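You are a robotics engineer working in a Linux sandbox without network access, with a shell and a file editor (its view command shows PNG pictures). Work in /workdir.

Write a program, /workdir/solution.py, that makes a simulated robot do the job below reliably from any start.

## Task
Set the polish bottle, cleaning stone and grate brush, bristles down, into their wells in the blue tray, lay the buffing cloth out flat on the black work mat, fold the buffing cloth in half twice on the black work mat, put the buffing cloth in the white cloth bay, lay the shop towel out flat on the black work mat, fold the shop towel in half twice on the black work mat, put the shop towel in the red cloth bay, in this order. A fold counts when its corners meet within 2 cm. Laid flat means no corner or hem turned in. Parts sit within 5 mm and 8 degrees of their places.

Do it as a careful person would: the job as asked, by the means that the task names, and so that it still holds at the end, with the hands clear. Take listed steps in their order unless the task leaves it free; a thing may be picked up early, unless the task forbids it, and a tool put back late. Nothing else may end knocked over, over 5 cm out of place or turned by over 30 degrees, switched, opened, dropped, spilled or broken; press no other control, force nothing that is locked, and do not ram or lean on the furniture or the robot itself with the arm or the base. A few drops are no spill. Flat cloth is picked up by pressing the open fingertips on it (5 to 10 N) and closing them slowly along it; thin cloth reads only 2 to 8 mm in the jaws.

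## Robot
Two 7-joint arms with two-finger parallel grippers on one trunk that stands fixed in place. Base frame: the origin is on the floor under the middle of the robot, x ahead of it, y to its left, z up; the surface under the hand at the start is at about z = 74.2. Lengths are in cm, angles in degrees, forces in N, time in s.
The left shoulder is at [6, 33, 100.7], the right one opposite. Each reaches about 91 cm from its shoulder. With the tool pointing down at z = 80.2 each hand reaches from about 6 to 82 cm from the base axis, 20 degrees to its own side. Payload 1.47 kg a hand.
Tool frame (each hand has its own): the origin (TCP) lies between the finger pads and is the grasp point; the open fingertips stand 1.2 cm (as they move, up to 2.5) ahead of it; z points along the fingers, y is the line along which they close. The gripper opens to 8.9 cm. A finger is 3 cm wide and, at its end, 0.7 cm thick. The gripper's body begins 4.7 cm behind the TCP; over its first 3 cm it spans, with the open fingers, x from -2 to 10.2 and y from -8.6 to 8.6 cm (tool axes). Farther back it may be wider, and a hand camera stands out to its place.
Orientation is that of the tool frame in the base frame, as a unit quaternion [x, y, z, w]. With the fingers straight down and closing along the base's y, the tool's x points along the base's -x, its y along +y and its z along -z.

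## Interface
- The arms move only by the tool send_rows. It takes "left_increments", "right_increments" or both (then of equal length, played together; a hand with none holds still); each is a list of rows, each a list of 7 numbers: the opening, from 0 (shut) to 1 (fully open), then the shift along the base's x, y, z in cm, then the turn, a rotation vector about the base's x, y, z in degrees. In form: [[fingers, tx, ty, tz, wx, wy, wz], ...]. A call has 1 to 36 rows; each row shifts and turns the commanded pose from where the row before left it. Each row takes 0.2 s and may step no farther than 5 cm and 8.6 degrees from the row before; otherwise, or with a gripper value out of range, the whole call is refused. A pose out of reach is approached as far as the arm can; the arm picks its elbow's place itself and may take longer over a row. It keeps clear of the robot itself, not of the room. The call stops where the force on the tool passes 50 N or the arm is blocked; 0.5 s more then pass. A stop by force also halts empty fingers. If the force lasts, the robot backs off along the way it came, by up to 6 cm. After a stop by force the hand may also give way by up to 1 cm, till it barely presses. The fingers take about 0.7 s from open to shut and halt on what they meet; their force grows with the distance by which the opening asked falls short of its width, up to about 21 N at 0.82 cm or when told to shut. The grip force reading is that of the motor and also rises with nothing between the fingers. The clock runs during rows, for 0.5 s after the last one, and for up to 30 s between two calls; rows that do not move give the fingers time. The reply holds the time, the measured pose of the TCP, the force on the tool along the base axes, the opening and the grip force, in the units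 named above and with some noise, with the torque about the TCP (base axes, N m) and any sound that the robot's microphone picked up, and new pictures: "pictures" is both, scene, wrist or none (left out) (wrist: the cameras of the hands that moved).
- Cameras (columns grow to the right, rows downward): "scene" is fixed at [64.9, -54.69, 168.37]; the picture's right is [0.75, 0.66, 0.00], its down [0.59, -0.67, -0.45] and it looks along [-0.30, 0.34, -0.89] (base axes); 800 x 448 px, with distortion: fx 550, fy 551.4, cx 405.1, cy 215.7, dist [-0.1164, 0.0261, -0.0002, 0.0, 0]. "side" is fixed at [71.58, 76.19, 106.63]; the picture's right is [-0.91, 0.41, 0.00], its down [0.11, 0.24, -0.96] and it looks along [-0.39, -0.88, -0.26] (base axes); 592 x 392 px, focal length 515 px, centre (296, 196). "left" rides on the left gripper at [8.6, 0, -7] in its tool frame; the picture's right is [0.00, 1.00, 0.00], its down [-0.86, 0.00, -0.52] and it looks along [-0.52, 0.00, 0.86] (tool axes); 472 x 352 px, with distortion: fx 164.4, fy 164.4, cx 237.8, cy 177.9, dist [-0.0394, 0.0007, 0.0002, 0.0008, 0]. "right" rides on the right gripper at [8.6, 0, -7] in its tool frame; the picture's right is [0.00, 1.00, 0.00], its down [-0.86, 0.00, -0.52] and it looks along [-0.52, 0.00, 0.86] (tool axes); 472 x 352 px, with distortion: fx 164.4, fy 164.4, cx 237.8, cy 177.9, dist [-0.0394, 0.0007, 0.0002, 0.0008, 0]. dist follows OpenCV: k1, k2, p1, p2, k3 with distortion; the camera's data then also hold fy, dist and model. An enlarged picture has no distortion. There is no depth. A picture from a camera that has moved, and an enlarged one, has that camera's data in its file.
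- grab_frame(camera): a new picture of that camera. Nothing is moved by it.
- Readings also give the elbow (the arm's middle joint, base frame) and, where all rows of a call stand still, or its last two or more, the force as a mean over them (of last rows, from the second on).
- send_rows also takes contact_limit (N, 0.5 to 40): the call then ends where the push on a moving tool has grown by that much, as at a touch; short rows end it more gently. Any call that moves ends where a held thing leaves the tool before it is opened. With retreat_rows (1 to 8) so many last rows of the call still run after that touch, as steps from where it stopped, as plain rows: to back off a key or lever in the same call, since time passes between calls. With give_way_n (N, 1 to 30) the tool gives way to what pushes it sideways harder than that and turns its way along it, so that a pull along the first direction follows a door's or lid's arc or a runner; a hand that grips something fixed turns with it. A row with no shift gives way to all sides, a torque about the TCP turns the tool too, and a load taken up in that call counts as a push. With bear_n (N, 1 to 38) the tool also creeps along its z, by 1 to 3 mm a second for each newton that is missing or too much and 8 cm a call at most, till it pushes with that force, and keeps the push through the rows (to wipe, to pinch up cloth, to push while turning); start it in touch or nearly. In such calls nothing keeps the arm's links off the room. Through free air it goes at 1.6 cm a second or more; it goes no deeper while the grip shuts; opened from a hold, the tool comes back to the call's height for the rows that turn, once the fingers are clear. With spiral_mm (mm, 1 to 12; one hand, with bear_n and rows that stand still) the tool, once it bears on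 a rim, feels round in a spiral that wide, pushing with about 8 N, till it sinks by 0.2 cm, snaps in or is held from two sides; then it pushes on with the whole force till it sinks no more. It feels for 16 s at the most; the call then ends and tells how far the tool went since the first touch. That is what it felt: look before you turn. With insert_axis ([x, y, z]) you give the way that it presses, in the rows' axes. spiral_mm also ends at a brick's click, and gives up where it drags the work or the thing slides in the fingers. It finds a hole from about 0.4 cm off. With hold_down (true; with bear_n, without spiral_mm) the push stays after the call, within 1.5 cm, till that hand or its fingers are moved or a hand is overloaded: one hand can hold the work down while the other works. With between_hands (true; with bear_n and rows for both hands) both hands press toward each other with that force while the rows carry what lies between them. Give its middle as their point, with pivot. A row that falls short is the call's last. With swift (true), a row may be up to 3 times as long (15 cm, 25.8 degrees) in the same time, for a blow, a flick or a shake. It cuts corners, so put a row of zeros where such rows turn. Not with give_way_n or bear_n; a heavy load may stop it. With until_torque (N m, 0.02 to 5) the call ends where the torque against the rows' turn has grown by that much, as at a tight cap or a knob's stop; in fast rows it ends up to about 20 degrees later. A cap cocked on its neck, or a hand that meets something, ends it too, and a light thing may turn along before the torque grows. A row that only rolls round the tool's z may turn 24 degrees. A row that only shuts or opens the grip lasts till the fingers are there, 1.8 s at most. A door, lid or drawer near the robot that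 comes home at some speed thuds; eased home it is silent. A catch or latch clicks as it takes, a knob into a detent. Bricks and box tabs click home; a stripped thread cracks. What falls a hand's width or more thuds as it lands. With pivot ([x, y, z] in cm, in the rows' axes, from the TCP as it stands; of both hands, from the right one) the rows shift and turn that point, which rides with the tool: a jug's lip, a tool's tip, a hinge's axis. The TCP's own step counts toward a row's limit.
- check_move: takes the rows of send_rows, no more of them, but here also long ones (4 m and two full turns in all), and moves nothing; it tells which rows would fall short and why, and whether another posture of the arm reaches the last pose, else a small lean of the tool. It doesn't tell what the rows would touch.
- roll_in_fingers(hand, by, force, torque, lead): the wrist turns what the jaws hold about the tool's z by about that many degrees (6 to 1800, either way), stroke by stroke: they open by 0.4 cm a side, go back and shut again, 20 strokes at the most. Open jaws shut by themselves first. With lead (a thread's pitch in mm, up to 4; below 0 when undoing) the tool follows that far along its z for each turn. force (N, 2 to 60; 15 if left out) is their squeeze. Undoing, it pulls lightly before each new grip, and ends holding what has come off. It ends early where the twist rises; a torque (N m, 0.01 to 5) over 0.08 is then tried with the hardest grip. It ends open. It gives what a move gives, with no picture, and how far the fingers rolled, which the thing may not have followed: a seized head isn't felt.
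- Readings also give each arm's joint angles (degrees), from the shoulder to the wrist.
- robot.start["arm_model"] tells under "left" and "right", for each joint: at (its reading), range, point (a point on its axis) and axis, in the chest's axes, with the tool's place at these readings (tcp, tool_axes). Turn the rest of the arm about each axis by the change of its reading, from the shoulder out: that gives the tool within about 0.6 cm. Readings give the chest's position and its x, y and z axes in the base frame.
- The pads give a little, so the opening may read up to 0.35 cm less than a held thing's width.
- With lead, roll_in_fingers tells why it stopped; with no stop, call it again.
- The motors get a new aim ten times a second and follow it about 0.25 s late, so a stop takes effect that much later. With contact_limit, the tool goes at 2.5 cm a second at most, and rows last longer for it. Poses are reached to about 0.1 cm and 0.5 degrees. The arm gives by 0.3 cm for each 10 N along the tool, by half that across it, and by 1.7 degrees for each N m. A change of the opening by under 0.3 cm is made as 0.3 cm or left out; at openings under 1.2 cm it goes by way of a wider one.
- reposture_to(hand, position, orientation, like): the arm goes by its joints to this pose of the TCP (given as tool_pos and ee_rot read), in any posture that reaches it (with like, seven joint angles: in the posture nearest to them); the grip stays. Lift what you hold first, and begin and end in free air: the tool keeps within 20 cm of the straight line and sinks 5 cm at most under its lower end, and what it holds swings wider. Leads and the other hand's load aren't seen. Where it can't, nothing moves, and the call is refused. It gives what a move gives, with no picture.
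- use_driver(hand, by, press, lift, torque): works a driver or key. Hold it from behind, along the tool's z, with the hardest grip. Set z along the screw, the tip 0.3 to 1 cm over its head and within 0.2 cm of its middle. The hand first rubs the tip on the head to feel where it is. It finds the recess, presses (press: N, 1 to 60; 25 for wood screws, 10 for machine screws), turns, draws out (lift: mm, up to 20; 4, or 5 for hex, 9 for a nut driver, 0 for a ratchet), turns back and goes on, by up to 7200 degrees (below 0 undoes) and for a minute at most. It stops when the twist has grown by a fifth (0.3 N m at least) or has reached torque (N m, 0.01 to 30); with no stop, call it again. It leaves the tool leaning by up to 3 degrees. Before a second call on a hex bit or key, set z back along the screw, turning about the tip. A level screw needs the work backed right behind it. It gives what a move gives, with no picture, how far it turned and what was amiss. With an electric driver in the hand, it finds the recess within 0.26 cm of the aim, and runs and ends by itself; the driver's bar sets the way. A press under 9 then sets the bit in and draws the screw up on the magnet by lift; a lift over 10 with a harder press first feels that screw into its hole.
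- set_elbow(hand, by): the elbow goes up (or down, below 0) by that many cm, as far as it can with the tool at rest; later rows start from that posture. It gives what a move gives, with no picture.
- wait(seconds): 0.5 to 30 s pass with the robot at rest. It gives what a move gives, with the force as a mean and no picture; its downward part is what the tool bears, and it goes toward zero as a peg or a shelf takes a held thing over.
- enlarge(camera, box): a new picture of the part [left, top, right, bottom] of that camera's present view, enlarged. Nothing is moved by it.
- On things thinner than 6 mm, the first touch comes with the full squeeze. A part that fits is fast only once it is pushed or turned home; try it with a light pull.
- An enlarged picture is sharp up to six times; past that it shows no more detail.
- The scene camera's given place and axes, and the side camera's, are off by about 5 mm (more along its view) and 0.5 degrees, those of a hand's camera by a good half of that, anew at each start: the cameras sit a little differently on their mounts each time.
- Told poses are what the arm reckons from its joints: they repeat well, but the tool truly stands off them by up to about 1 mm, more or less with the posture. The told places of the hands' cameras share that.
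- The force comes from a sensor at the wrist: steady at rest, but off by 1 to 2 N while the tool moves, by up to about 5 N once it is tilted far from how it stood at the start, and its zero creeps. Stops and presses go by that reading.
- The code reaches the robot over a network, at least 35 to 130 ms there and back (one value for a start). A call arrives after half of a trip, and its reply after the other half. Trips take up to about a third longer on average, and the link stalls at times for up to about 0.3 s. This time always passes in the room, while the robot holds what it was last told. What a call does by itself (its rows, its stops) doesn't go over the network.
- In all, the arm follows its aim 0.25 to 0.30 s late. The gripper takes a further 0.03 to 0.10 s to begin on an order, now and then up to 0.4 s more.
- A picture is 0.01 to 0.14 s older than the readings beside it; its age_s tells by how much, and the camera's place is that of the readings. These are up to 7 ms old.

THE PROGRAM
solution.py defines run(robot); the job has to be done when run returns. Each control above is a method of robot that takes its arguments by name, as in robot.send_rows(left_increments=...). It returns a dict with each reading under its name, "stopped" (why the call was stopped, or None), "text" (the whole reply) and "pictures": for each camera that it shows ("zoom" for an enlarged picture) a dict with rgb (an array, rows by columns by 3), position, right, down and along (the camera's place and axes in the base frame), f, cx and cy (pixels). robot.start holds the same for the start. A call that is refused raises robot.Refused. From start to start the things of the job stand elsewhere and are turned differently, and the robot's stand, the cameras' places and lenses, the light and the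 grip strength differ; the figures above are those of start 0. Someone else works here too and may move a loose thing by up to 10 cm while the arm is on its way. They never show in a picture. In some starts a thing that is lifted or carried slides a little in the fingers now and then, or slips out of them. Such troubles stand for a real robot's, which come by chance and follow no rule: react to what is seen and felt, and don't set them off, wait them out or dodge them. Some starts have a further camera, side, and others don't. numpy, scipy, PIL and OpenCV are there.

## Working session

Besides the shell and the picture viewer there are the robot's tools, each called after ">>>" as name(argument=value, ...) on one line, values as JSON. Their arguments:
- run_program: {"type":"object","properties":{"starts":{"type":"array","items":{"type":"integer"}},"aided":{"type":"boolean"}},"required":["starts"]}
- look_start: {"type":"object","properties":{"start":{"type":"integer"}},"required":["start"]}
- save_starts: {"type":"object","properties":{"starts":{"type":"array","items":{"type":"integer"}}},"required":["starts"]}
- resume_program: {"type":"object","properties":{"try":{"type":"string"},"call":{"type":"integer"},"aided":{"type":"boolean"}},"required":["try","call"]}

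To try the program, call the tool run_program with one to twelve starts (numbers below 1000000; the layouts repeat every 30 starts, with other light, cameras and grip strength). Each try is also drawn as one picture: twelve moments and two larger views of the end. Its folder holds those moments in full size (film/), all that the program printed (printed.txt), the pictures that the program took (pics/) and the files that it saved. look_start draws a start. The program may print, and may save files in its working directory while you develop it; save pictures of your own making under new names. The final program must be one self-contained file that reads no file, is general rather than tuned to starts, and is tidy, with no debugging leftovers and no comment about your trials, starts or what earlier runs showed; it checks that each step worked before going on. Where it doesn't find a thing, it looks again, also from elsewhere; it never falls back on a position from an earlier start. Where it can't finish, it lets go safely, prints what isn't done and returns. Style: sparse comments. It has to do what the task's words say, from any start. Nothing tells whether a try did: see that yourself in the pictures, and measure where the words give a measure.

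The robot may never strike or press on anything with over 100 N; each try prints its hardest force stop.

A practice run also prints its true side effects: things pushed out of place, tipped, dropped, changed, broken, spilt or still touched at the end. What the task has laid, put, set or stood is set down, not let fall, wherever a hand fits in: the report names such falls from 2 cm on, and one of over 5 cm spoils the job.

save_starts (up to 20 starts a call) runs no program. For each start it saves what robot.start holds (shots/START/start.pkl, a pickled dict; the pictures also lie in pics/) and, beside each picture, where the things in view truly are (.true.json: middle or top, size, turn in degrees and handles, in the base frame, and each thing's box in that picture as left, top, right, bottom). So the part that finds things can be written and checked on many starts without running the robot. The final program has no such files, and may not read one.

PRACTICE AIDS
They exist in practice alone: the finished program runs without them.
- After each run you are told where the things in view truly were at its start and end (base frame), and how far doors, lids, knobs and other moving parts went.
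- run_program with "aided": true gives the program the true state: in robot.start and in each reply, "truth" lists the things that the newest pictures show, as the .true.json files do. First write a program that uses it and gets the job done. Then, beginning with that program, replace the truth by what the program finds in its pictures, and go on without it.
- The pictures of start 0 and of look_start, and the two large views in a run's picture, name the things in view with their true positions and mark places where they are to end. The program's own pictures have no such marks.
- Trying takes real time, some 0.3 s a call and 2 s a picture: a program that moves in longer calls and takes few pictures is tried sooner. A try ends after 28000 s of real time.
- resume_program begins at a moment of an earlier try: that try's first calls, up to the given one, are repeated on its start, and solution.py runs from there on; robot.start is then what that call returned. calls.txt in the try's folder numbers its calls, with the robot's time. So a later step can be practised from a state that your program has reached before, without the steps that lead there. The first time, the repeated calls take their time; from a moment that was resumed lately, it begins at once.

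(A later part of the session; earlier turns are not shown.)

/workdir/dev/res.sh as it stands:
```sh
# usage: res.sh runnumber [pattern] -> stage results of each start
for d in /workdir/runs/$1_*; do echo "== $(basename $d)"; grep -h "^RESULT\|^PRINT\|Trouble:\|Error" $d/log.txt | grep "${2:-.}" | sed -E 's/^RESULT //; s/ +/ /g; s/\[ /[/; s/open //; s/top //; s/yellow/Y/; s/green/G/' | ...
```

>>> run_program(starts=[1,2,4,5,7,11,12,15,25,20], aided=true)

```text
start 1: the program ran to its end; ended at 321 s after 180 calls; force stops 0; side effects: none; picture: runs/096_start1/film.png
truly, at the start (base frame, cm): polish bottle middle [43.7, 3.0, 80.1], turned -26.0 degrees; cleaning stone middle [37.0, -5.3, 76.3], turned 163.0 degrees; grate brush middle [52.6, -4.1, 76.1], turned 173.0 degrees; buffing cloth middle [30.0, 30.7, 74.5], its own corners [[19.8, 44.4, 74.1], [20.4, 18.2, 74.1], [39.2, 16.7, 74.1], [40.4, 42.9, 74.1]], 64% lying open; black work mat top [40.6, -1.1, 74.2], turned -90.0 degrees; white cloth bay top [31.6, -35.3, 74.3], turned -90.0 degrees; shop towel middle [53.9, 38.5, 74.8], its own corners [[45.8, 51.4, 74.1], [42.3, 25.4, 74.1], [64.4, 26.4, 74.1], [64.1, 52.2, 74.1]], 61% lying open; red cloth bay top [49.6, -35.3, 74.3], turned -90.0 degrees; care kit tray middle [40.6, -32.1, 75.5], turned -90.0 degrees; polish carton middle [80.2, 44.1, 80.5], turned -88.0 degrees
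truly, at the end (base frame, cm): polish bottle middle [27.9, -22.7, 80.3], turned -25.0 degrees; cleaning stone middle [36.5, -22.5, 76.5], turned 90.0 degrees; grate brush middle [50.1, -22.4, 76.3], turned 90.0 degrees; buffing cloth middle [43.9, 1.1, 75.5], its own corners [[44.0, -6.7, 74.3], [39.9, -5.2, 75.1], [40.7, -5.5, 74.3], [43.3, -6.1, 74.5]], 19% lying open; black work mat top [40.6, -1.1, 74.2], turned -90.0 degrees; white cloth bay top [31.6, -35.3, 74.3], turned -90.0 degrees; shop towel middle [53.9, 38.5, 74.8], its own corners [[45.8, 51.4, 74.1], [42.3, 25.4, 74.1], [64.4, 26.4, 74.1], [64.1, 52.2, 74.1]], 61% lying open; red cloth bay top [49.6, -35.3, 74.3], turned -90.0 degrees; care kit tray middle [40.6, -32.1, 75.5], turned -90.0 degrees
buffing cloth: stopped in row 11 (right hand): the arm was blocked (forearm on something outside); the command
buffing cloth: a hand fell short of its place
buffing cloth: a hand fell short of its place

start 2: the program ran to its end; ended at 534 s after 292 calls; force stops 0; side effects: none; picture: runs/096_start2/film.png
truly, at the start (base frame, cm): polish bottle middle [43.4, 13.4, 80.1], turned 151.0 degrees; cleaning stone middle [55.3, 2.2, 76.3], turned -63.0 degrees; grate brush middle [44.3, -4.5, 76.1], turned -144.0 degrees; buffing cloth middle [35.1, 41.8, 74.6], its own corners [[25.0, 55.5, 74.1], [25.4, 29.5, 74.1], [44.5, 28.0, 74.1], [45.3, 54.0, 74.1]], 62% lying open; black work mat top [45.6, 3.9, 74.2], turned -90.0 degrees; white cloth bay top [36.6, -30.3, 74.3], turned -90.0 degrees; shop towel middle [65.0, 41.6, 74.8], its own corners [[55.4, 53.5, 74.1], [55.0, 27.3, 74.2], [76.9, 30.8, 74.1], [73.5, 56.4, 74.1]], 61% lying open; red cloth bay top [54.6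, -30.3, 74.3], turned -90.0 degrees; care kit tray middle [45.6, -27.1, 75.5], turned -90.0 degrees
truly, at the end (base frame, cm): polish bottle middle [32.9, -17.5, 80.3], turned 151.0 degrees; cleaning stone middle [41.5, -17.5, 76.5], turned -90.0 degrees; grate brush middle [55.1, -17.6, 76.3], turned -90.0 degrees; buffing cloth middle [35.8, -29.9, 74.8], its own corners [[29.1, -36.6, 74.5], [30.0, -36.6, 76.0], [29.2, -35.7, 75.7], [28.7, -35.6, 74.7]], 27% lying open; black work mat top [45.6, 3.9, 74.2], turned -90.0 degrees; white cloth bay top [36.6, -30.3, 74.3], turned -90.0 degrees; shop towel middle [54.6, -30.8, 75.1], its own corners [[60.3, -24.7, 74.5], [62.3, -24.6, 74.7], [63.1, -25.2, 74.5], [60.2, -24.6, 74.6]], 27% lying open; red cloth bay top [54.6, -30.3, 74.3], turned -90.0 degrees; care kit tray middle [45.6, -27.1, 75.5], turned -90.0 degrees

start 4: the program ran to its end; ended at 375 s after 207 calls; force stops 3, the hardest at 57 N; side effects: none; picture: runs/096_start4/film.png
truly, at the start (base frame, cm): polish bottle middle [56.8, -22.2, 80.1], turned -102.0 degrees; cleaning stone middle [62.2, -15.7, 76.3], turned 70.0 degrees; grate brush middle [44.0, -12.4, 76.1], turned -144.0 degrees; buffing cloth middle [40.4, 25.0, 74.6], its own corners [[29.4, 38.0, 74.1], [31.9, 11.9, 74.1], [50.7, 11.8, 74.1], [49.8, 37.8, 74.1]], 62% lying open; black work mat top [50.6, -11.1, 74.2], turned -90.0 degrees; white cloth bay top [41.6, -45.3, 74.3], turned -90.0 degrees; shop towel middle [66.2, 22.2, 74.8], its own corners [[58.3, 35.3, 74.1], [54.2, 9.5, 74.2], [76.5, 10.0, 74.1], [76.7, 35.6, 74.1]], 61% lying open; red cloth bay top [59.6, -45.3, 74.3], turned -90.0 degrees; care kit tray middle [50.6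, -42.1, 75.5], turned -90.0 degrees
truly, at the end (base frame, cm): polish bottle middle [37.7, -32.5, 80.3], turned -104.0 degrees; cleaning stone middle [46.5, -32.6, 76.5], turned 90.0 degrees; grate brush middle [60.1, -32.6, 76.3], turned -90.0 degrees; buffing cloth middle [57.1, -9.7, 74.5], its own corners [[50.7, 5.3, 74.3], [49.8, -21.7, 74.3], [51.7, -23.2, 76.2], [51.5, 3.3, 75.5]], 49% lying open; black work mat top [50.6, -11.1, 74.2], turned -90.0 degrees; white cloth bay top [41.6, -45.3, 74.3], turned -90.0 degrees; shop towel middle [66.2, 22.2, 74.8], its own corners [[58.3, 35.3, 74.1], [54.2, 9.5, 74.2], [76.5, 10.0, 74.1], [76.7, 35.6, 74.1]], 61% lying open; red cloth bay top [59.6, -45.3, 74.3], turned -90.0 degrees; care kit tray middle [50.6, -42.1, 75.5], turned -90.0 degrees
buffing cloth: the cloth is not where it was
buffing cloth: stopped in row 12 (left hand): the force on the tool passed its limit at 53 N (the readings are
buffing cloth: stopped in row 12 (left hand): the force on the tool passed its limit at 55 N (the readings are

start 5: the program ran to its end; ended at 510 s after 282 calls; force stops 0; side effects: none; picture: runs/096_start5/film.png
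truly, at the start (base frame, cm): polish bottle middle [43.4, 4.6, 80.1], turned 37.0 degrees; cleaning stone middle [28.2, -13.1, 76.3], turned -147.0 degrees; grate brush middle [45.6, -7.5, 76.1], turned 125.0 degrees; buffing cloth middle [30.2, 28.8, 74.6], its own corners [[19.6, 42.2, 74.1], [21.3, 15.9, 74.1], [40.1, 15.3, 74.1], [39.9, 41.4, 74.1]], 63% lying open; black work mat top [40.6, -6.1, 74.2], turned -90.0 degrees; white cloth bay top [31.6, -40.3, 74.3], turned -90.0 degrees; shop towel middle [58.7, 27.5, 74.8], its own corners [[49.0, 39.3, 74.1], [48.8, 13.2, 74.1], [70.7, 16.9, 74.1], [67.1, 42.4, 74.1]], 60% lying open; red cloth bay top [49.6, -40.3, 74.3], turned -90.0 degrees; care kit tray middle [40.6, -37.1, 75.5], turned -90.0 degrees
truly, at the end (base frame, cm): polish bottle middle [27.7, -27.5, 80.3], turned 37.0 degrees; cleaning stone middle [36.5, -27.6, 76.5], turned 90.0 degrees; grate brush middle [50.0, -27.6, 76.3], turned 90.0 degrees; buffing cloth middle [30.3, -40.8, 74.9], its own corners [[24.0, -47.9, 74.7], [24.3, -47.6, 76.0], [23.7, -46.8, 75.4], [24.1, -47.6, 74.8]], 25% lying open; black work mat top [40.6, -6.1, 74.2], turned -90.0 degrees; white cloth bay top [31.6, -40.3, 74.3], turned -90.0 degrees; shop towel middle [50.8, -39.9, 75.0], its own corners [[57.1, -32.9, 74.5], [57.2, -33.7, 75.4], [58.3, -34.4, 74.5], [57.5, -33.6, 75.0]], 27% lying open; red cloth bay top [49.6, -40.3, 74.3], turned -90.0 degrees; care kit tray middle [40.6, -37.1, 75.5], turned -90.0 degrees; polish carton middle [80.2, 39.1, 80.5], turned -88.0 degrees

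start 7: the program ran to its end; ended at 503 s after 276 calls; force stops 0; side effects: none; picture: runs/096_start7/film.png
truly, at the start (base frame, cm): polish bottle middle [64.0, -5.3, 80.1], turned 24.0 degrees; cleaning stone middle [53.5, -17.0, 76.3], turned -14.0 degrees; grate brush middle [48.7, 1.5, 76.1], turned 29.0 degrees; buffing cloth middle [42.0, 22.6, 74.6], its own corners [[31.5, 36.2, 74.1], [33.3, 9.6, 74.1], [51.9, 9.1, 74.1], [51.5, 35.3, 74.1]], 62% lying open; black work mat top [50.6, -11.1, 74.2], turned -90.0 degrees; white cloth bay top [41.6, -45.3, 74.3], turned -90.0 degrees; shop towel middle [67.4, 27.7, 74.8], its own corners [[61.5, 41.7, 74.1], [54.0, 16.5, 74.2], [75.7, 14.1, 74.1], [79.5, 39.6, 74.1]], 61% lying open; red cloth bay top [59.6, -45.3, 74.3], turned -90.0 degrees; care kit tray middle [50.6, -42.1, 75.5], turned -90.0 degrees
truly, at the end (base frame, cm): polish bottle middle [37.8, -32.5, 80.3], turned 25.0 degrees; cleaning stone middle [46.4, -32.4, 76.5], turned -90.0 degrees; grate brush middle [60.0, -32.5, 76.3], turned 90.0 degrees; buffing cloth middle [40.4, -45.0, 74.9], its own corners [[34.3, -51.9, 74.6], [34.5, -52.0, 75.8], [33.1, -51.7, 75.6], [34.3, -50.6, 74.6]], 28% lying open; black work mat top [50.6, -11.1, 74.2], turned -90.0 degrees; white cloth bay top [41.5, -45.3, 74.3], turned -90.0 degrees; shop towel middle [60.2, -45.7, 75.1], its own corners [[65.6, -39.9, 74.5], [67.8, -39.4, 74.8], [68.3, -40.5, 74.5], [66.4, -39.7, 74.6]], 27% lying open; red cloth bay top [59.5, -45.3, 74.3], turned -90.0 degrees; care kit tray middle [50.5, -42.1, 75.5], turned -90.0 degrees

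start 11: the program ran to its end; ended at 571 s after 319 calls; force stops 0; side effects: none; picture: runs/096_start11/film.png
truly, at the start (base frame, cm): polish bottle middle [68.6, 0.9, 80.1], turned -104.0 degrees; cleaning stone middle [51.9, 8.5, 76.3], turned 107.0 degrees; grate brush middle [43.6, 2.1, 76.1], turned -6.0 degrees; buffing cloth middle [47.0, 32.6, 74.6], its own corners [[36.5, 46.2, 74.1], [38.3, 19.6, 74.1], [56.9, 19.1, 74.1], [56.5, 45.3, 74.1]], 62% lying open; black work mat top [55.6, -1.1, 74.2], turned -90.0 degrees; white cloth bay top [46.6, -35.3, 74.3], turned -90.0 degrees; shop towel middle [70.9, 32.0, 74.8], its own corners [[63.9, 45.5, 74.1], [58.3, 20.0, 74.2], [80.6, 19.3, 74.1], [82.1, 44.9, 74.1]], 61% lying open; red cloth bay top [64.6, -35.3, 74.3], turned -90.0 degrees; care kit tray middle [55.6, -32.1, 75.5], turned -90.0 degrees
truly, at the end (base frame, cm): polish bottle middle [42.8, -22.5, 80.3], turned -103.0 degrees; cleaning stone middle [51.6, -22.5, 76.5], turned 90.0 degrees; grate brush middle [65.1, -22.5, 76.3], turned -90.0 degrees; buffing cloth middle [45.7, -35.3, 74.8], its own corners [[39.6, -42.2, 74.5], [40.9, -41.7, 76.2], [38.7, -41.7, 75.8], [39.4, -41.7, 74.7]], 27% lying open; black work mat top [55.6, -1.1, 74.2], turned -90.0 degrees; white cloth bay top [46.6, -35.3, 74.3], turned -90.0 degrees; shop towel middle [65.7, -35.9, 75.2], its own corners [[72.3, -29.1, 74.5], [59.2, -43.2, 75.6], [73.3, -29.0, 74.6], [72.6, -27.2, 75.3]], 29% lying open; red cloth bay top [64.6, -35.3, 74.3], turned -90.0 degrees; care kit tray middle [55.6, -32.1, 75.5], turned -90.0 degrees
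grate brush: the part is not in the fingers

start 12: the program ran to its end; ended at 590 s after 338 calls; force stops 0; side effects: none; picture: runs/096_start12/film.png
truly, at the start (base frame, cm): polish bottle middle [45.2, -6.3, 80.1], turned -30.0 degrees; cleaning stone middle [57.0, -1.9, 76.3], turned -51.0 degrees; grate brush middle [59.2, 6.2, 76.1], turned 80.0 degrees; buffing cloth middle [39.5, 36.3, 74.6], its own corners [[28.9, 49.6, 74.1], [30.6, 23.6, 74.1], [49.4, 22.7, 74.1], [49.2, 48.9, 74.1]], 62% lying open; black work mat top [50.6, -1.1, 74.2], turned -90.0 degrees; white cloth bay top [41.6, -35.3, 74.3], turned -90.0 degrees; shop towel middle [65.6, 35.2, 74.8], its own corners [[55.1, 46.2, 74.1], [56.8, 20.1, 74.2], [78.2, 25.4, 74.1], [72.8, 50.6, 74.1]], 60% lying open; red cloth bay top [59.6, -35.3, 74.3], turned -90.0 degrees; care kit tray middle [50.6, -32.1, 75.5], turned -90.0 degrees
truly, at the end (base frame, cm): polish bottle middle [37.9, -22.7, 80.3], turned -30.0 degrees; cleaning stone middle [46.6, -22.4, 76.5], turned -90.0 degrees; grate brush middle [60.1, -22.6, 76.3], turned 90.0 degrees; buffing cloth middle [41.0, -35.2, 74.9], its own corners [[34.5, -42.3, 74.5], [35.3, -42.0, 75.9], [34.4, -41.8, 75.2], [34.5, -41.8, 74.7]], 26% lying open; black work mat top [50.6, -1.1, 74.2], turned -90.0 degrees; white cloth bay top [41.7, -35.3, 74.3], turned -90.0 degrees; shop towel middle [42.7, 8.7, 74.9], its own corners [[36.2, 14.3, 74.3], [37.9, 14.4, 74.8], [36.0, 15.8, 75.2], [34.8, 14.1, 75.2]], 30% lying open; red cloth bay top [59.7, -35.3, 74.3], turned -90.0 degrees; care kit tray middle [50.7, -32.1, 75.5], turned -90.0 degrees
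shop towel: the cloth is not in the fingers
shop towel: a hand fell short of its place
shop towel: a hand fell short of its place

start 15: the program ran to its end; ended at 517 s after 270 calls; force stops 0; side effects: none; picture: runs/096_start15/film.png
truly, at the start (base frame, cm): polish bottle middle [43.8, -10.1, 80.1], turned 174.0 degrees; cleaning stone middle [41.4, -3.0, 76.3], turned -124.0 degrees; grate brush middle [55.3, -4.0, 76.1], turned -67.0 degrees; buffing cloth middle [35.2, 33.0, 74.6], its own corners [[24.3, 46.2, 74.1], [26.6, 19.9, 74.1], [45.3, 19.6, 74.1], [44.7, 45.7, 74.1]], 63% lying open; black work mat top [45.6, -1.1, 74.2], turned -90.0 degrees; white cloth bay top [36.6, -35.3, 74.3], turned -90.0 degrees; shop towel middle [64.2, 35.2, 74.9], its own corners [[59.2, 49.6, 74.1], [49.9, 25.0, 74.2], [71.7, 21.1, 74.1], [77.2, 46.3, 74.1]], 61% lying open; red cloth bay top [54.6, -35.3, 74.3], turned -90.0 degrees; care kit tray middle [45.6, -32.1, 75.5], turned -90.0 degrees
truly, at the end (base frame, cm): polish bottle middle [33.0, -22.6, 80.3], turned 174.0 degrees; cleaning stone middle [41.6, -22.5, 76.5], turned -90.0 degrees; grate brush middle [55.1, -22.5, 76.3], turned -90.0 degrees; buffing cloth middle [35.7, -35.2, 74.9], its own corners [[29.5, -43.1, 74.5], [30.2, -41.7, 75.7], [29.5, -41.7, 75.5], [29.5, -42.2, 74.8]], 25% lying open; black work mat top [45.6, -1.1, 74.2], turned -90.0 degrees; white cloth bay top [36.7, -35.3, 74.3], turned -90.0 degrees; shop towel middle [56.0, -35.7, 74.9], its own corners [[62.0, -29.9, 74.5], [62.1, -29.5, 75.4], [63.3, -29.2, 74.5], [62.4, -28.1, 74.8]], 28% lying open; red cloth bay top [54.7, -35.3, 74.3], turned -90.0 degrees; care kit tray middle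 [45.7, -32.1, 75.5], turned -90.0 degrees

start 25: the program ran to its end; ended at 535 s after 283 calls; force stops 0; side effects: none; picture: runs/096_start25/film.png
truly, at the start (base frame, cm): polish bottle middle [65.7, 0.3, 80.1], turned -38.0 degrees; cleaning stone middle [46.4, -8.0, 76.3], turned -36.0 degrees; grate brush middle [61.6, -13.2, 76.1], turned -60.0 degrees; buffing cloth middle [47.0, 32.6, 74.6], its own corners [[36.5, 46.2, 74.1], [38.3, 19.6, 74.1], [56.9, 19.1, 74.1], [56.5, 45.3, 74.1]], 62% lying open; black work mat top [55.6, -1.1, 74.2], turned -90.0 degrees; white cloth bay top [46.6, -35.3, 74.3], turned -90.0 degrees; shop towel middle [72.1, 36.2, 74.9], its own corners [[63.5, 48.8, 74.1], [61.0, 22.6, 74.2], [83.1, 24.6, 74.1], [81.7, 50.3, 74.1]], 61% lying open; red cloth bay top [64.6, -35.3, 74.3], turned -90.0 degrees; care kit tray middle [55.6, -32.1, 75.5], turned -90.0 degrees
truly, at the end (base frame, cm): polish bottle middle [42.9, -22.5, 80.3], turned -39.0 degrees; cleaning stone middle [51.5, -22.5, 76.5], turned -90.0 degrees; grate brush middle [65.0, -22.5, 76.3], turned -89.0 degrees; buffing cloth middle [45.0, -35.9, 75.1], its own corners [[39.3, -43.3, 74.5], [39.5, -42.6, 75.8], [38.2, -42.2, 75.2], [39.0, -42.8, 74.6]], 26% lying open; black work mat top [55.6, -1.1, 74.2], turned -90.0 degrees; white cloth bay top [46.6, -35.3, 74.3], turned -90.0 degrees; shop towel middle [65.9, -35.2, 75.0], its own corners [[71.9, -28.6, 74.5], [72.0, -28.6, 75.4], [73.3, -28.9, 74.9], [72.5, -28.6, 75.0]], 27% lying open; red cloth bay top [64.6, -35.3, 74.3], turned -90.0 degrees; care kit tray middle [55.6, -32.1, 75.5], turned -90.0 degrees

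start 20: the program ran to its end; ended at 504 s after 278 calls; force stops 0; side effects: none; picture: runs/096_start20/film.png
truly, at the start (base frame, cm): polish bottle middle [32.5, -13.7, 80.1], turned -112.0 degrees; cleaning stone middle [52.8, -9.1, 76.3], turned -90.0 degrees; grate brush middle [44.1, -17.9, 76.1], turned -9.0 degrees; buffing cloth middle [29.0, 28.2, 74.5], its own corners [[18.3, 41.8, 74.1], [21.2, 14.8, 74.1], [39.0, 14.7, 74.1], [38.6, 40.8, 74.1]], 63% lying open; black work mat top [40.6, -11.1, 74.2], turned -90.0 degrees; white cloth bay top [31.6, -45.3, 74.3], turned -90.0 degrees; shop towel middle [55.9, 24.6, 74.8], its own corners [[52.4, 39.4, 74.1], [40.7, 15.8, 74.2], [62.0, 9.8, 74.1], [69.9, 34.3, 74.1]], 61% lying open; red cloth bay top [49.6, -45.3, 74.3], turned -90.0 degrees; care kit tray middle [40.6, -42.1, 75.5], turned -90.0 degrees
truly, at the end (base frame, cm): polish bottle middle [27.8, -32.5, 80.3], turned -112.0 degrees; cleaning stone middle [36.4, -32.5, 76.5], turned -90.0 degrees; grate brush middle [50.1, -32.5, 76.3], turned -90.0 degrees; buffing cloth middle [30.7, -45.4, 74.8], its own corners [[24.2, -52.6, 74.7], [24.9, -52.1, 76.0], [24.3, -51.7, 75.9], [24.0, -51.8, 74.7]], 26% lying open; black work mat top [40.6, -11.1, 74.2], turned -90.0 degrees; white cloth bay top [31.6, -45.3, 74.3], turned -90.0 degrees; shop towel middle [50.4, -44.7, 75.0], its own corners [[56.6, -38.5, 74.5], [57.1, -38.3, 75.0], [58.3, -38.8, 74.7], [57.6, -38.6, 74.6]], 28% lying open; red cloth bay top [49.6, -45.3, 74.3], turned -90.0 degrees; care kit tray middle [40.6, -42.1, 75.5], turned -90.0 degrees; polish carton middle [81.3, 34.1, 80.5], turned -87.0 degrees
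```

```bash
cd /workdir; sh dev/res.sh 096 | grep -v "seen\|hook crimp" | grep -v " spread #\| flat #\|tospread\|tofetch" | cut -c1-150
```

```text
== 096_start1
variant {'bend': 40}
 misses {'right': array([-0.84, 0.01]), 'left': array([0.58, -0. ])}
Y fold1 #124 [-0.3,0.4,1.3] [0.6,0.0,1.2] max 1.4
 hook right op 0.39 2.42 gf 24.9
 hook left op 0.35 0.23 gf 25.2
 behind 0.0 20
 hook land op 0.35 0.23 gf 25.1
Y fold2 #150 c0 [28.2,14.7,74.3] rel [[0.3,-0.6,1.4],[-0.4,0.6,1.1],[0.2,-0.2,0.1]] max 1.6 xy 1.4
 hook scooped op 0.27 2.38 gf 25.0
PRINT buffing cloth: stopped in row 11 (right hand): the arm was blocked (forearm on something outside); the commanded pose is now the measured one
PRINT buffing cloth: a hand fell short of its place
PRINT buffing cloth: a hand fell short of its place
PRINT buffing cloth: a hand fell short of its place
PRINT buffing cloth: a hand fell short of its place
PRINT buffing cloth: a hand fell short of its place
PRINT buffing cloth: a hand fell short of its place
PRINT buffing cloth: a hand fell short of its place
PRINT buffing cloth: a hand fell short of its place
== 096_start11
variant {'bend': 40}
PRINT grate brush: the part is not in the fingers
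 misses {'right': array([0.49, -0.01]), 'left': array([-0.83, 0.01])}
Y fold1 #150 [-0.4,0.3,1.2] [0.0,-0.2,1.1] max 1.3
 hook right op 0.37 2.41 gf 28.8
 hook left op 0.37 0.89 gf 27.6
 behind 0.0 20
 hook land op 0.37 0.18 gf 28.8
Y fold2 #178 c0 [40.8,14.9,74.3] rel [[0.0,-2.2,1.6],[-0.6,0.3,1.1],[-0.2,-0.5,0.1]] max 2.7 xy 2.6
 hook scooped op 0.37 2.41 gf 27.8
Y bay #189 c0 [39.7,-42.2,74.5] rel [[3.5,1.8,1.6],[0.8,1.7,1.5],[0.4,0.9,0.5]] max 4.2 xy 3.9
Y square #195 c0 [39.6,-42.2,74.5] rel [[1.3,0.5,1.7],[-0.9,0.5,1.3],[-0.2,0.5,0.2]] max 2.2 xy 2.2
 misses {'right': array([0.73, 0.02]), 'left': array([-2.14, -0.07])}
G skew #261 [-0.4,0.0,1.3] [-0.6,-0.1,1.1] max 1.4
 misses {'right': array([-2.11, -0.07]), 'left': array([3.65, 0.12])}
G skew #268 [-1.6,0.7,0.8] [2.3,0.2,1.1] max 2.6
 misses {'right': array([1.06, -0.34]), 'left': array([-0.52, -0.39])}
G fold1 #275 [1.4,-0.4,0.9] [-1.5,-0.8,0.6] max 1.8
 hook right op 0.15 0.0 gf 27.9
 hook left op 0.15 0.3 gf 28.1
 behind 0.0 20
 hook land op 0.15 0.3 gf 28.1
G fold2 #300 c0 [40.9,13.5,74.3] rel [[13.3,-13.2,1.8],[1.1,1.5,0.0],[-1.6,-1.5,0.7]] max 19.2 xy 19.1
 hook scooped op 0.67 2.37 gf 13.4
G bay #312 c0 [72.2,-29.2,74.5] rel [[-13.4,-14.4,0.6],[-0.7,-0.7,0.4],[-1.7,1.3,0.8]] max 19.7 xy 19.7
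G square #318 c0 [72.3,-29.1,74.5] rel [[-13.1,-14.1,1.1],[1.0,0.1,0.1],[0.3,1.9,0.8]] max 20.9 xy 20.9
== 096_start12
variant {'bend': 40}
 misses {'right': array([0.3 , 0.13]), 'left': array([-0.44, 0.13])}
Y fold1 #130 [-0.1,0.1,1.2] [0.3,-0.3,1.2] max 1.3
 hook right op 0.35 2.41 gf 18.1
 hook left op 0.35 0.29 gf 17.8
 behind 0.0 20
 hook land op 0.35 0.29 gf 17.4
Y fold2 #160 c0 [36.0,14.9,74.3] rel [[-0.4,-0.6,1.5],[-0.8,0.3,0.3],[0.0,-0.6,0.1]] max 1.7 xy 1.2
 hook scooped op 0.41 2.41 gf 12.8
Y bay #174 c0 [34.5,-42.3,74.5] rel [[2.4,1.6,1.4],[0.9,1.2,0.7],[0.8,0.8,0.3]] max 3.2 xy 2.9
Y square #180 c0 [34.5,-42.3,74.5] rel [[0.8,0.3,1.4],[-0.1,0.5,0.7],[0.0,0.5,0.2]] max 1.6 xy 0.9
 misses {'right': array([0.22, 0.37]), 'left': array([1.23, 0.36])}
G fold1 #275 [-0.9,0.6,1.3] [0.3,0.6,1.2] max 1.7
PRINT shop towel: the cloth is not in the fingers
 misses {'right': array([0.23, 0.28]), 'left': array([1.42, 0.28])}
G skew #288 [-1.5,1.1,0.3] [0.3,0.6,1.2] max 1.9
 misses {'right': array([-0.31, 0. ]), 'left': array([0.74, -0. ])}
G fold1 #295 [-1.9,0.2,0.6] [-1.3,-0.1,0.2] max 2.0
 hook right op 1.04 0.0 gf 21.5
 hook left op 0.29 0.32 gf 20.5
 behind 0.0 20
 hook land op 0.29 0.29 gf 20.9
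PRINT shop towel: a hand fell short of its place
PRINT shop towel: a hand fell short of its place
PRINT shop towel: a hand fell short of its place
PRINT shop towel: a hand fell short of its place
PRINT shop towel: a hand fell short of its place
PRINT shop towel: a hand fell short of its place
PRINT shop towel: a hand fell short of its place
PRINT shop towel: a hand fell short of its place
== 096_start15
variant {'bend': 40}
 misses {'right': array([-0.34, 0.01]), 'left': array([1.01, -0.02])}
Y fold1 #130 [-0.3,0.4,1.2] [0.5,-0.1,1.0] max 1.3
 hook right op 0.35 2.37 gf 28.0
 hook left op 0.35 0.19 gf 28.3
 behind 0.0 20
 hook land op 0.35 0.19 gf 27.8
Y fold2 #158 c0 [33.4,14.8,74.4] rel [[0.3,-0.6,1.3],[-0.8,0.4,0.6],[0.2,-0.1,0.1]] max 1.6 xy 1.5
 hook scooped op 0.29 2.43 gf 24.5
Y bay #173 c0 [29.6,-43.1,74.5] rel [[2.2,2.4,1.4],[0.5,1.8,1.1],[0.0,1.1,0.7]] max 3.5 xy 3.3
Y square #179 c0 [29.5,-43.1,74.5] rel [[0.7,1.4,1.2],[0.0,1.4,1.0],[0.0,0.9,0.3]] max 2.0 xy 1.6
 misses {'right': array([-0.51, 0.02]), 'left': array([-0.23, 0.01])}
G fold1 #225 [-0.6,0.3,1.4] [-0.7,0.2,1.5] max 1.7
 hook right op 0.24 2.43 gf 27.9
 hook left op 0.24 0.99 gf 27.7
 behind 0.0 20
 hook land op 0.24 0.99 gf 28.1
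G fold2 #252 c0 [35.5,13.8,74.3] rel [[0.6,0.8,0.8],[0.1,1.9,0.0],[-1.3,0.1,0.7]] max 2.4 xy 2.3
 hook scooped op 0.4 2.4 gf 28.0
G bay #263 c0 [61.9,-29.9,74.6] rel [[-1.9,-0.7,0.8],[-0.3,-0.4,0.2],[-0.6,1.2,0.9]] max 2.3 xy 2.3
G square #269 c0 [62.0,-29.9,74.5] rel [[0.1,0.4,0.9],[1.3,0.7,0.0],[0.4,1.8,0.3]] max 1.9 xy 1.8
== 096_start2
variant {'bend': 40}
 misses {'right': array([-0.29, 0.03]), 'left': array([1.26, -0.07])}
Y fold1 #133 [-0.2,0.4,1.2] [0.4,-0.4,1.1] max 1.3
 hook right op 0.36 2.4 gf 27.4
 hook left op 0.36 0.83 gf 27.9
 behind 0.0 20
 hook land op 0.36 0.2 gf 28.4
Y fold2 #160 c0 [35.2,20.5,74.3] rel [[-0.6,-0.4,1.4],[-0.9,0.2,0.7],[-0.1,-0.4,0.0]] max 1.6 xy 1.0
 hook scooped op 0.32 2.4 gf 27.9
Y bay #174 c0 [29.2,-36.5,74.7] rel [[2.3,0.7,1.1],[0.7,1.2,1.0],[0.0,1.0,-0.1]] max 2.6 xy 2.4
Y square #180 c0 [29.1,-36.6,74.5] rel [[1.0,0.0,1.5],[0.1,0.9,1.2],[-0.4,1.0,0.2]] max 2.2 xy 1.7
 misses {'right': array([-0.62, 0.03]), 'left': array([0.07, -0. ])}
G fold1 #244 [-0.6,0.4,1.2] [0.2,0.2,1.2] max 1.4
 hook right op 0.24 2.45 gf 25.7
 hook left op 0.24 0.27 gf 25.9
 behind 0.0 20
 hook land op 0.24 0.27 gf 25.5
G fold2 #270 c0 [34.3,19.1,74.3] rel [[1.0,0.9,0.4],[0.9,1.7,0.0],[-0.4,-0.1,0.3]] max 2.2 xy 2.2
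 hook scooped op 0.56 2.36 gf 18.8
G bay #285 c0 [60.2,-24.7,74.5] rel [[0.1,-1.3,0.4],[1.5,-1.4,0.0],[-0.2,0.0,0.3]] max 2.2 xy 2.2
G square #291 c0 [60.3,-24.7,74.5] rel [[2.0,0.1,0.2],[2.8,-0.5,0.0],[-0.1,0.1,0.1]] max 3.0 xy 3.0
== 096_start20
variant {'bend': 0}
 misses {'right': array([-0.3 , -0.03]), 'left': array([-0.12, -0.03])}
Y fold1 #130 [-0.1,0.2,1.3] [0.5,-0.4,1.2] max 1.4
 hook right op 0.34 2.39 gf 27.9
 hook left op 0.34 0.19 gf 28.1
 behind 0.0 20
 hook land op 0.34 0.19 gf 28.3
Y fold2 #160 c0 [28.2,5.0,74.3] rel [[-0.3,-0.2,1.3],[-1.0,0.3,1.1],[0.3,-0.5,0.1]] max 1.8 xy 1.5
 hook scooped op 0.42 2.36 gf 17.8
Y bay #175 c0 [24.2,-52.6,74.6] rel [[2.7,1.6,1.3],[1.2,1.6,1.4],[0.7,1.2,0.3]] max 3.4 xy 3.1
Y square #182 c0 [24.2,-52.6,74.7] rel [[0.7,0.5,1.3],[0.1,0.9,1.2],[-0.2,0.8,0.0]] max 1.6 xy 0.9
 misses {'right': array([-0.03, 0.24]), 'left': array([-0.59, 0.23])}
G fold1 #231 [-0.3,0.3,1.3] [0.2,0.5,1.2] max 1.4
 hook right op 0.23 2.36 gf 20.9
 hook left op 0.23 0.27 gf 20.8
 behind 0.0 20
 hook land op 0.23 0.23 gf 21.7
G fold2 #260 c0 [27.7,3.2,74.3] rel [[0.8,0.5,0.5],[0.3,1.1,0.0],[0.0,0.1,0.2]] max 1.1 xy 1.1
 hook scooped op 0.46 2.36 gf 27.9
G bay #271 c0 [56.5,-38.5,74.5] rel [[-1.6,-1.3,0.7],[-0.3,-1.6,0.4],[-0.2,-0.7,0.4]] max 2.2 xy 2.1
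G square #277 c0 [56.6,-38.5,74.5] rel [[0.5,0.2,0.5],[1.7,-0.3,0.2],[1.0,-0.1,0.1]] max 1.7 xy 1.7
== 096_start25
variant {'bend': 0}
 misses {'right': array([-0.42, 0.01]), 'left': array([0.53, -0.01])}
Y fold1 #136 [-0.2,0.3,1.2] [0.8,-0.2,1.2] max 1.5
 hook right op 0.37 2.37 gf 20.5
 hook left op 0.37 0.3 gf 20.4
 behind 0.0 20
 hook land op 0.37 0.22 gf 20.6
Y fold2 #161 c0 [40.7,14.7,74.3] rel [[-0.3,-0.4,1.4],[-0.8,0.3,0.4],[0.5,-0.4,0.1]] max 1.5 xy 1.5
 hook scooped op 0.37 2.44 gf 15.2
Y bay #175 c0 [39.3,-43.2,74.5] rel [[2.4,1.8,1.3],[0.7,2.1,0.7],[0.4,0.9,0.8]] max 3.3 xy 3.0
Y square #181 c0 [39.3,-43.3,74.5] rel [[0.2,0.7,1.3],[-1.1,1.1,0.7],[-0.3,0.5,0.1]] max 1.7 xy 1.6
 misses {'right': array([0.58, 0.22]), 'left': array([0.73, 0.22])}
G fold1 #235 [-0.3,0.3,1.3] [0.1,0.7,1.1] max 1.4
 hook right op 0.37 2.37 gf 20.8
 hook left op 0.3 0.33 gf 20.6
 behind 0.0 20
 hook land op 0.22 0.33 gf 20.5
G fold2 #264 c0 [42.2,13.2,74.3] rel [[0.9,0.1,0.7],[0.4,1.0,0.1],[-0.2,0.3,0.2]] max 1.2 xy 1.1
 hook scooped op 0.41 2.41 gf 21.1
G bay #276 c0 [71.9,-28.6,74.5] rel [[-2.0,-1.4,0.6],[0.0,-1.6,0.3],[0.1,-0.3,0.8]] max 2.5 xy 2.4
G square #282 c0 [71.9,-28.6,74.5] rel [[0.1,0.0,0.9],[1.4,-0.3,0.4],[0.6,0.0,0.5]] max 1.5 xy 1.4
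== 096_start4
variant {'bend': 40}
 misses {'right': array([0.11, -0. ]), 'left': array([ 0.48, -0.01])}
Y fold1 #129 [-0.2,0.1,1.2] [0.7,-0.1,1.2] max 1.4
 hook right op 0.28 2.34 gf 27.8
PRINT buffing cloth: the cloth is not where it was
 misses {'right': array([29.16, 0.42]), 'left': array([31.49, 0.4 ])}
Y skew #168 [2.1,-1.6,2.0] [1.5,-1.0,1.2] max 3.3
PRINT buffing cloth: stopped in row 12 (left hand): the force on the tool passed its limit at 53 N (the readings are from after the stop); the command
 misses {'right': array([28.26, 0.46]), 'left': array([31.65, 0.42])}
Y skew #175 [2.1,-1.6,2.0] [1.5,-1.0,1.2] max 3.3
PRINT buffing cloth: stopped in row 12 (left hand): the force on the tool passed its limit at 55 N (the readings are from after the stop); the command
 misses {'right': array([27.89, 0.46]), 'left': array([31.88, 0.41])}
Y skew #182 [2.1,-1.7,2.0] [1.5,-1.0,1.2] max 3.4
PRINT buffing cloth: stopped in row 13 (left hand): the force on the tool passed its limit at 57 N (the readings are from after the stop); the command
 misses {'right': array([27.84, 0.45]), 'left': array([32.25, 0.4 ])}
Y fold1 #189 [2.1,-1.7,2.0] [1.5,-1.0,1.2] max 3.4
 hook right op 0.21 1.78 gf 28.1
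PRINT buffing cloth: a hand fell short of its place
PRINT buffing cloth: a hand fell short of its place
PRINT buffing cloth: a hand fell short of its place
PRINT buffing cloth: a hand fell short of its place
PRINT buffing cloth: a hand fell short of its place
== 096_start5
variant {'bend': 40}
 misses {'right': array([-0.04, 0.08]), 'left': array([-0.23, 0.08])}
Y fold1 #124 [-0.1,0.1,1.2] [0.2,-0.4,1.1] max 1.2
 hook right op 0.42 2.39 gf 18.3
 hook left op 0.34 0.65 gf 17.6
 behind 0.0 20
 hook land op 0.34 0.23 gf 17.7
Y fold2 #156 c0 [28.7,10.0,74.4] rel [[-0.6,-0.5,1.5],[-0.6,0.4,0.5],[0.0,-0.6,0.0]] max 1.7 xy 1.2
 hook scooped op 0.3 2.39 gf 27.8
Y bay #171 c0 [24.0,-47.8,74.8] rel [[2.3,1.4,1.3],[0.7,1.6,0.7],[0.4,0.5,0.4]] max 3.0 xy 2.7
Y square #178 c0 [24.0,-47.9,74.7] rel [[0.4,0.3,1.3],[-0.3,1.1,0.7],[0.1,0.3,0.1]] max 1.4 xy 1.1
 misses {'right': array([-0.56, 0.01]), 'left': array([-0.22, 0. ])}
G fold1 #236 [-0.5,0.4,1.3] [0.2,0.2,1.1] max 1.4
 hook right op 0.23 2.39 gf 28.0
 hook left op 0.23 0.27 gf 28.0
 behind 0.0 20
 hook land op 0.23 0.27 gf 28.0
G fold2 #263 c0 [27.9,8.3,74.3] rel [[1.1,0.3,0.5],[0.7,1.0,0.2],[-0.2,0.0,0.2]] max 1.4 xy 1.3
 hook scooped op 0.42 2.39 gf 28.5
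G bay #275 c0 [57.1,-32.9,74.5] rel [[-1.5,-2.3,0.6],[0.1,-2.7,0.3],[0.0,-1.1,1.1]] max 2.8 xy 2.7
G square #281 c0 [57.1,-32.9,74.5] rel [[0.1,-0.8,0.9],[1.2,-1.5,0.0],[0.4,-0.7,0.5]] max 1.9 xy 1.9
== 096_start7
variant {'bend': 40}
 misses {'right': array([-0.19, 0. ]), 'left': array([0.92, 0. ])}
Y fold1 #130 [-0.3,0.3,1.2] [0.8,0.0,1.2] max 1.4
 hook right op 0.37 2.41 gf 26.6
 hook left op 0.37 0.22 gf 26.4
 behind 0.0 20
 hook land op 0.37 0.22 gf 26.6
Y fold2 #156 c0 [35.5,4.7,74.3] rel [[-0.1,-0.4,1.2],[-0.7,0.2,1.0],[0.5,-0.2,0.1]] max 1.6 xy 1.3
 hook scooped op 0.41 2.44 gf 26.7
Y bay #169 c0 [34.5,-51.9,74.9] rel [[2.3,1.4,1.0],[0.8,1.7,0.8],[0.5,1.5,0.0]] max 2.9 xy 2.7
Y square #175 c0 [34.5,-51.9,74.6] rel [[0.0,-0.1,1.2],[-1.3,0.1,1.0],[-0.1,1.3,0.0]] max 2.0 xy 1.7
 misses {'right': array([-0.24, -0. ]), 'left': array([-0.65, -0.01])}
G fold1 #231 [-0.5,0.2,1.2] [-0.2,0.1,1.1] max 1.3
 hook right op 0.22 2.37 gf 27.0
 hook left op 0.22 0.3 gf 26.4
 behind 0.0 20
 hook land op 0.22 0.3 gf 26.9
G fold2 #258 c0 [35.3,3.2,74.3] rel [[0.4,1.1,0.4],[0.2,1.7,0.0],[-0.2,0.0,0.2]] max 1.8 xy 1.7
 hook scooped op 0.48 2.41 gf 26.8
G bay #269 c0 [65.6,-39.9,74.5] rel [[0.2,-1.0,0.5],[1.5,-1.4,0.0],[0.0,-0.4,0.2]] max 2.1 xy 2.1
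G square #275 c0 [65.6,-39.9,74.5] rel [[2.2,0.5,0.3],[2.7,-0.6,0.0],[0.8,0.2,0.1]] max 2.8 xy 2.8
```

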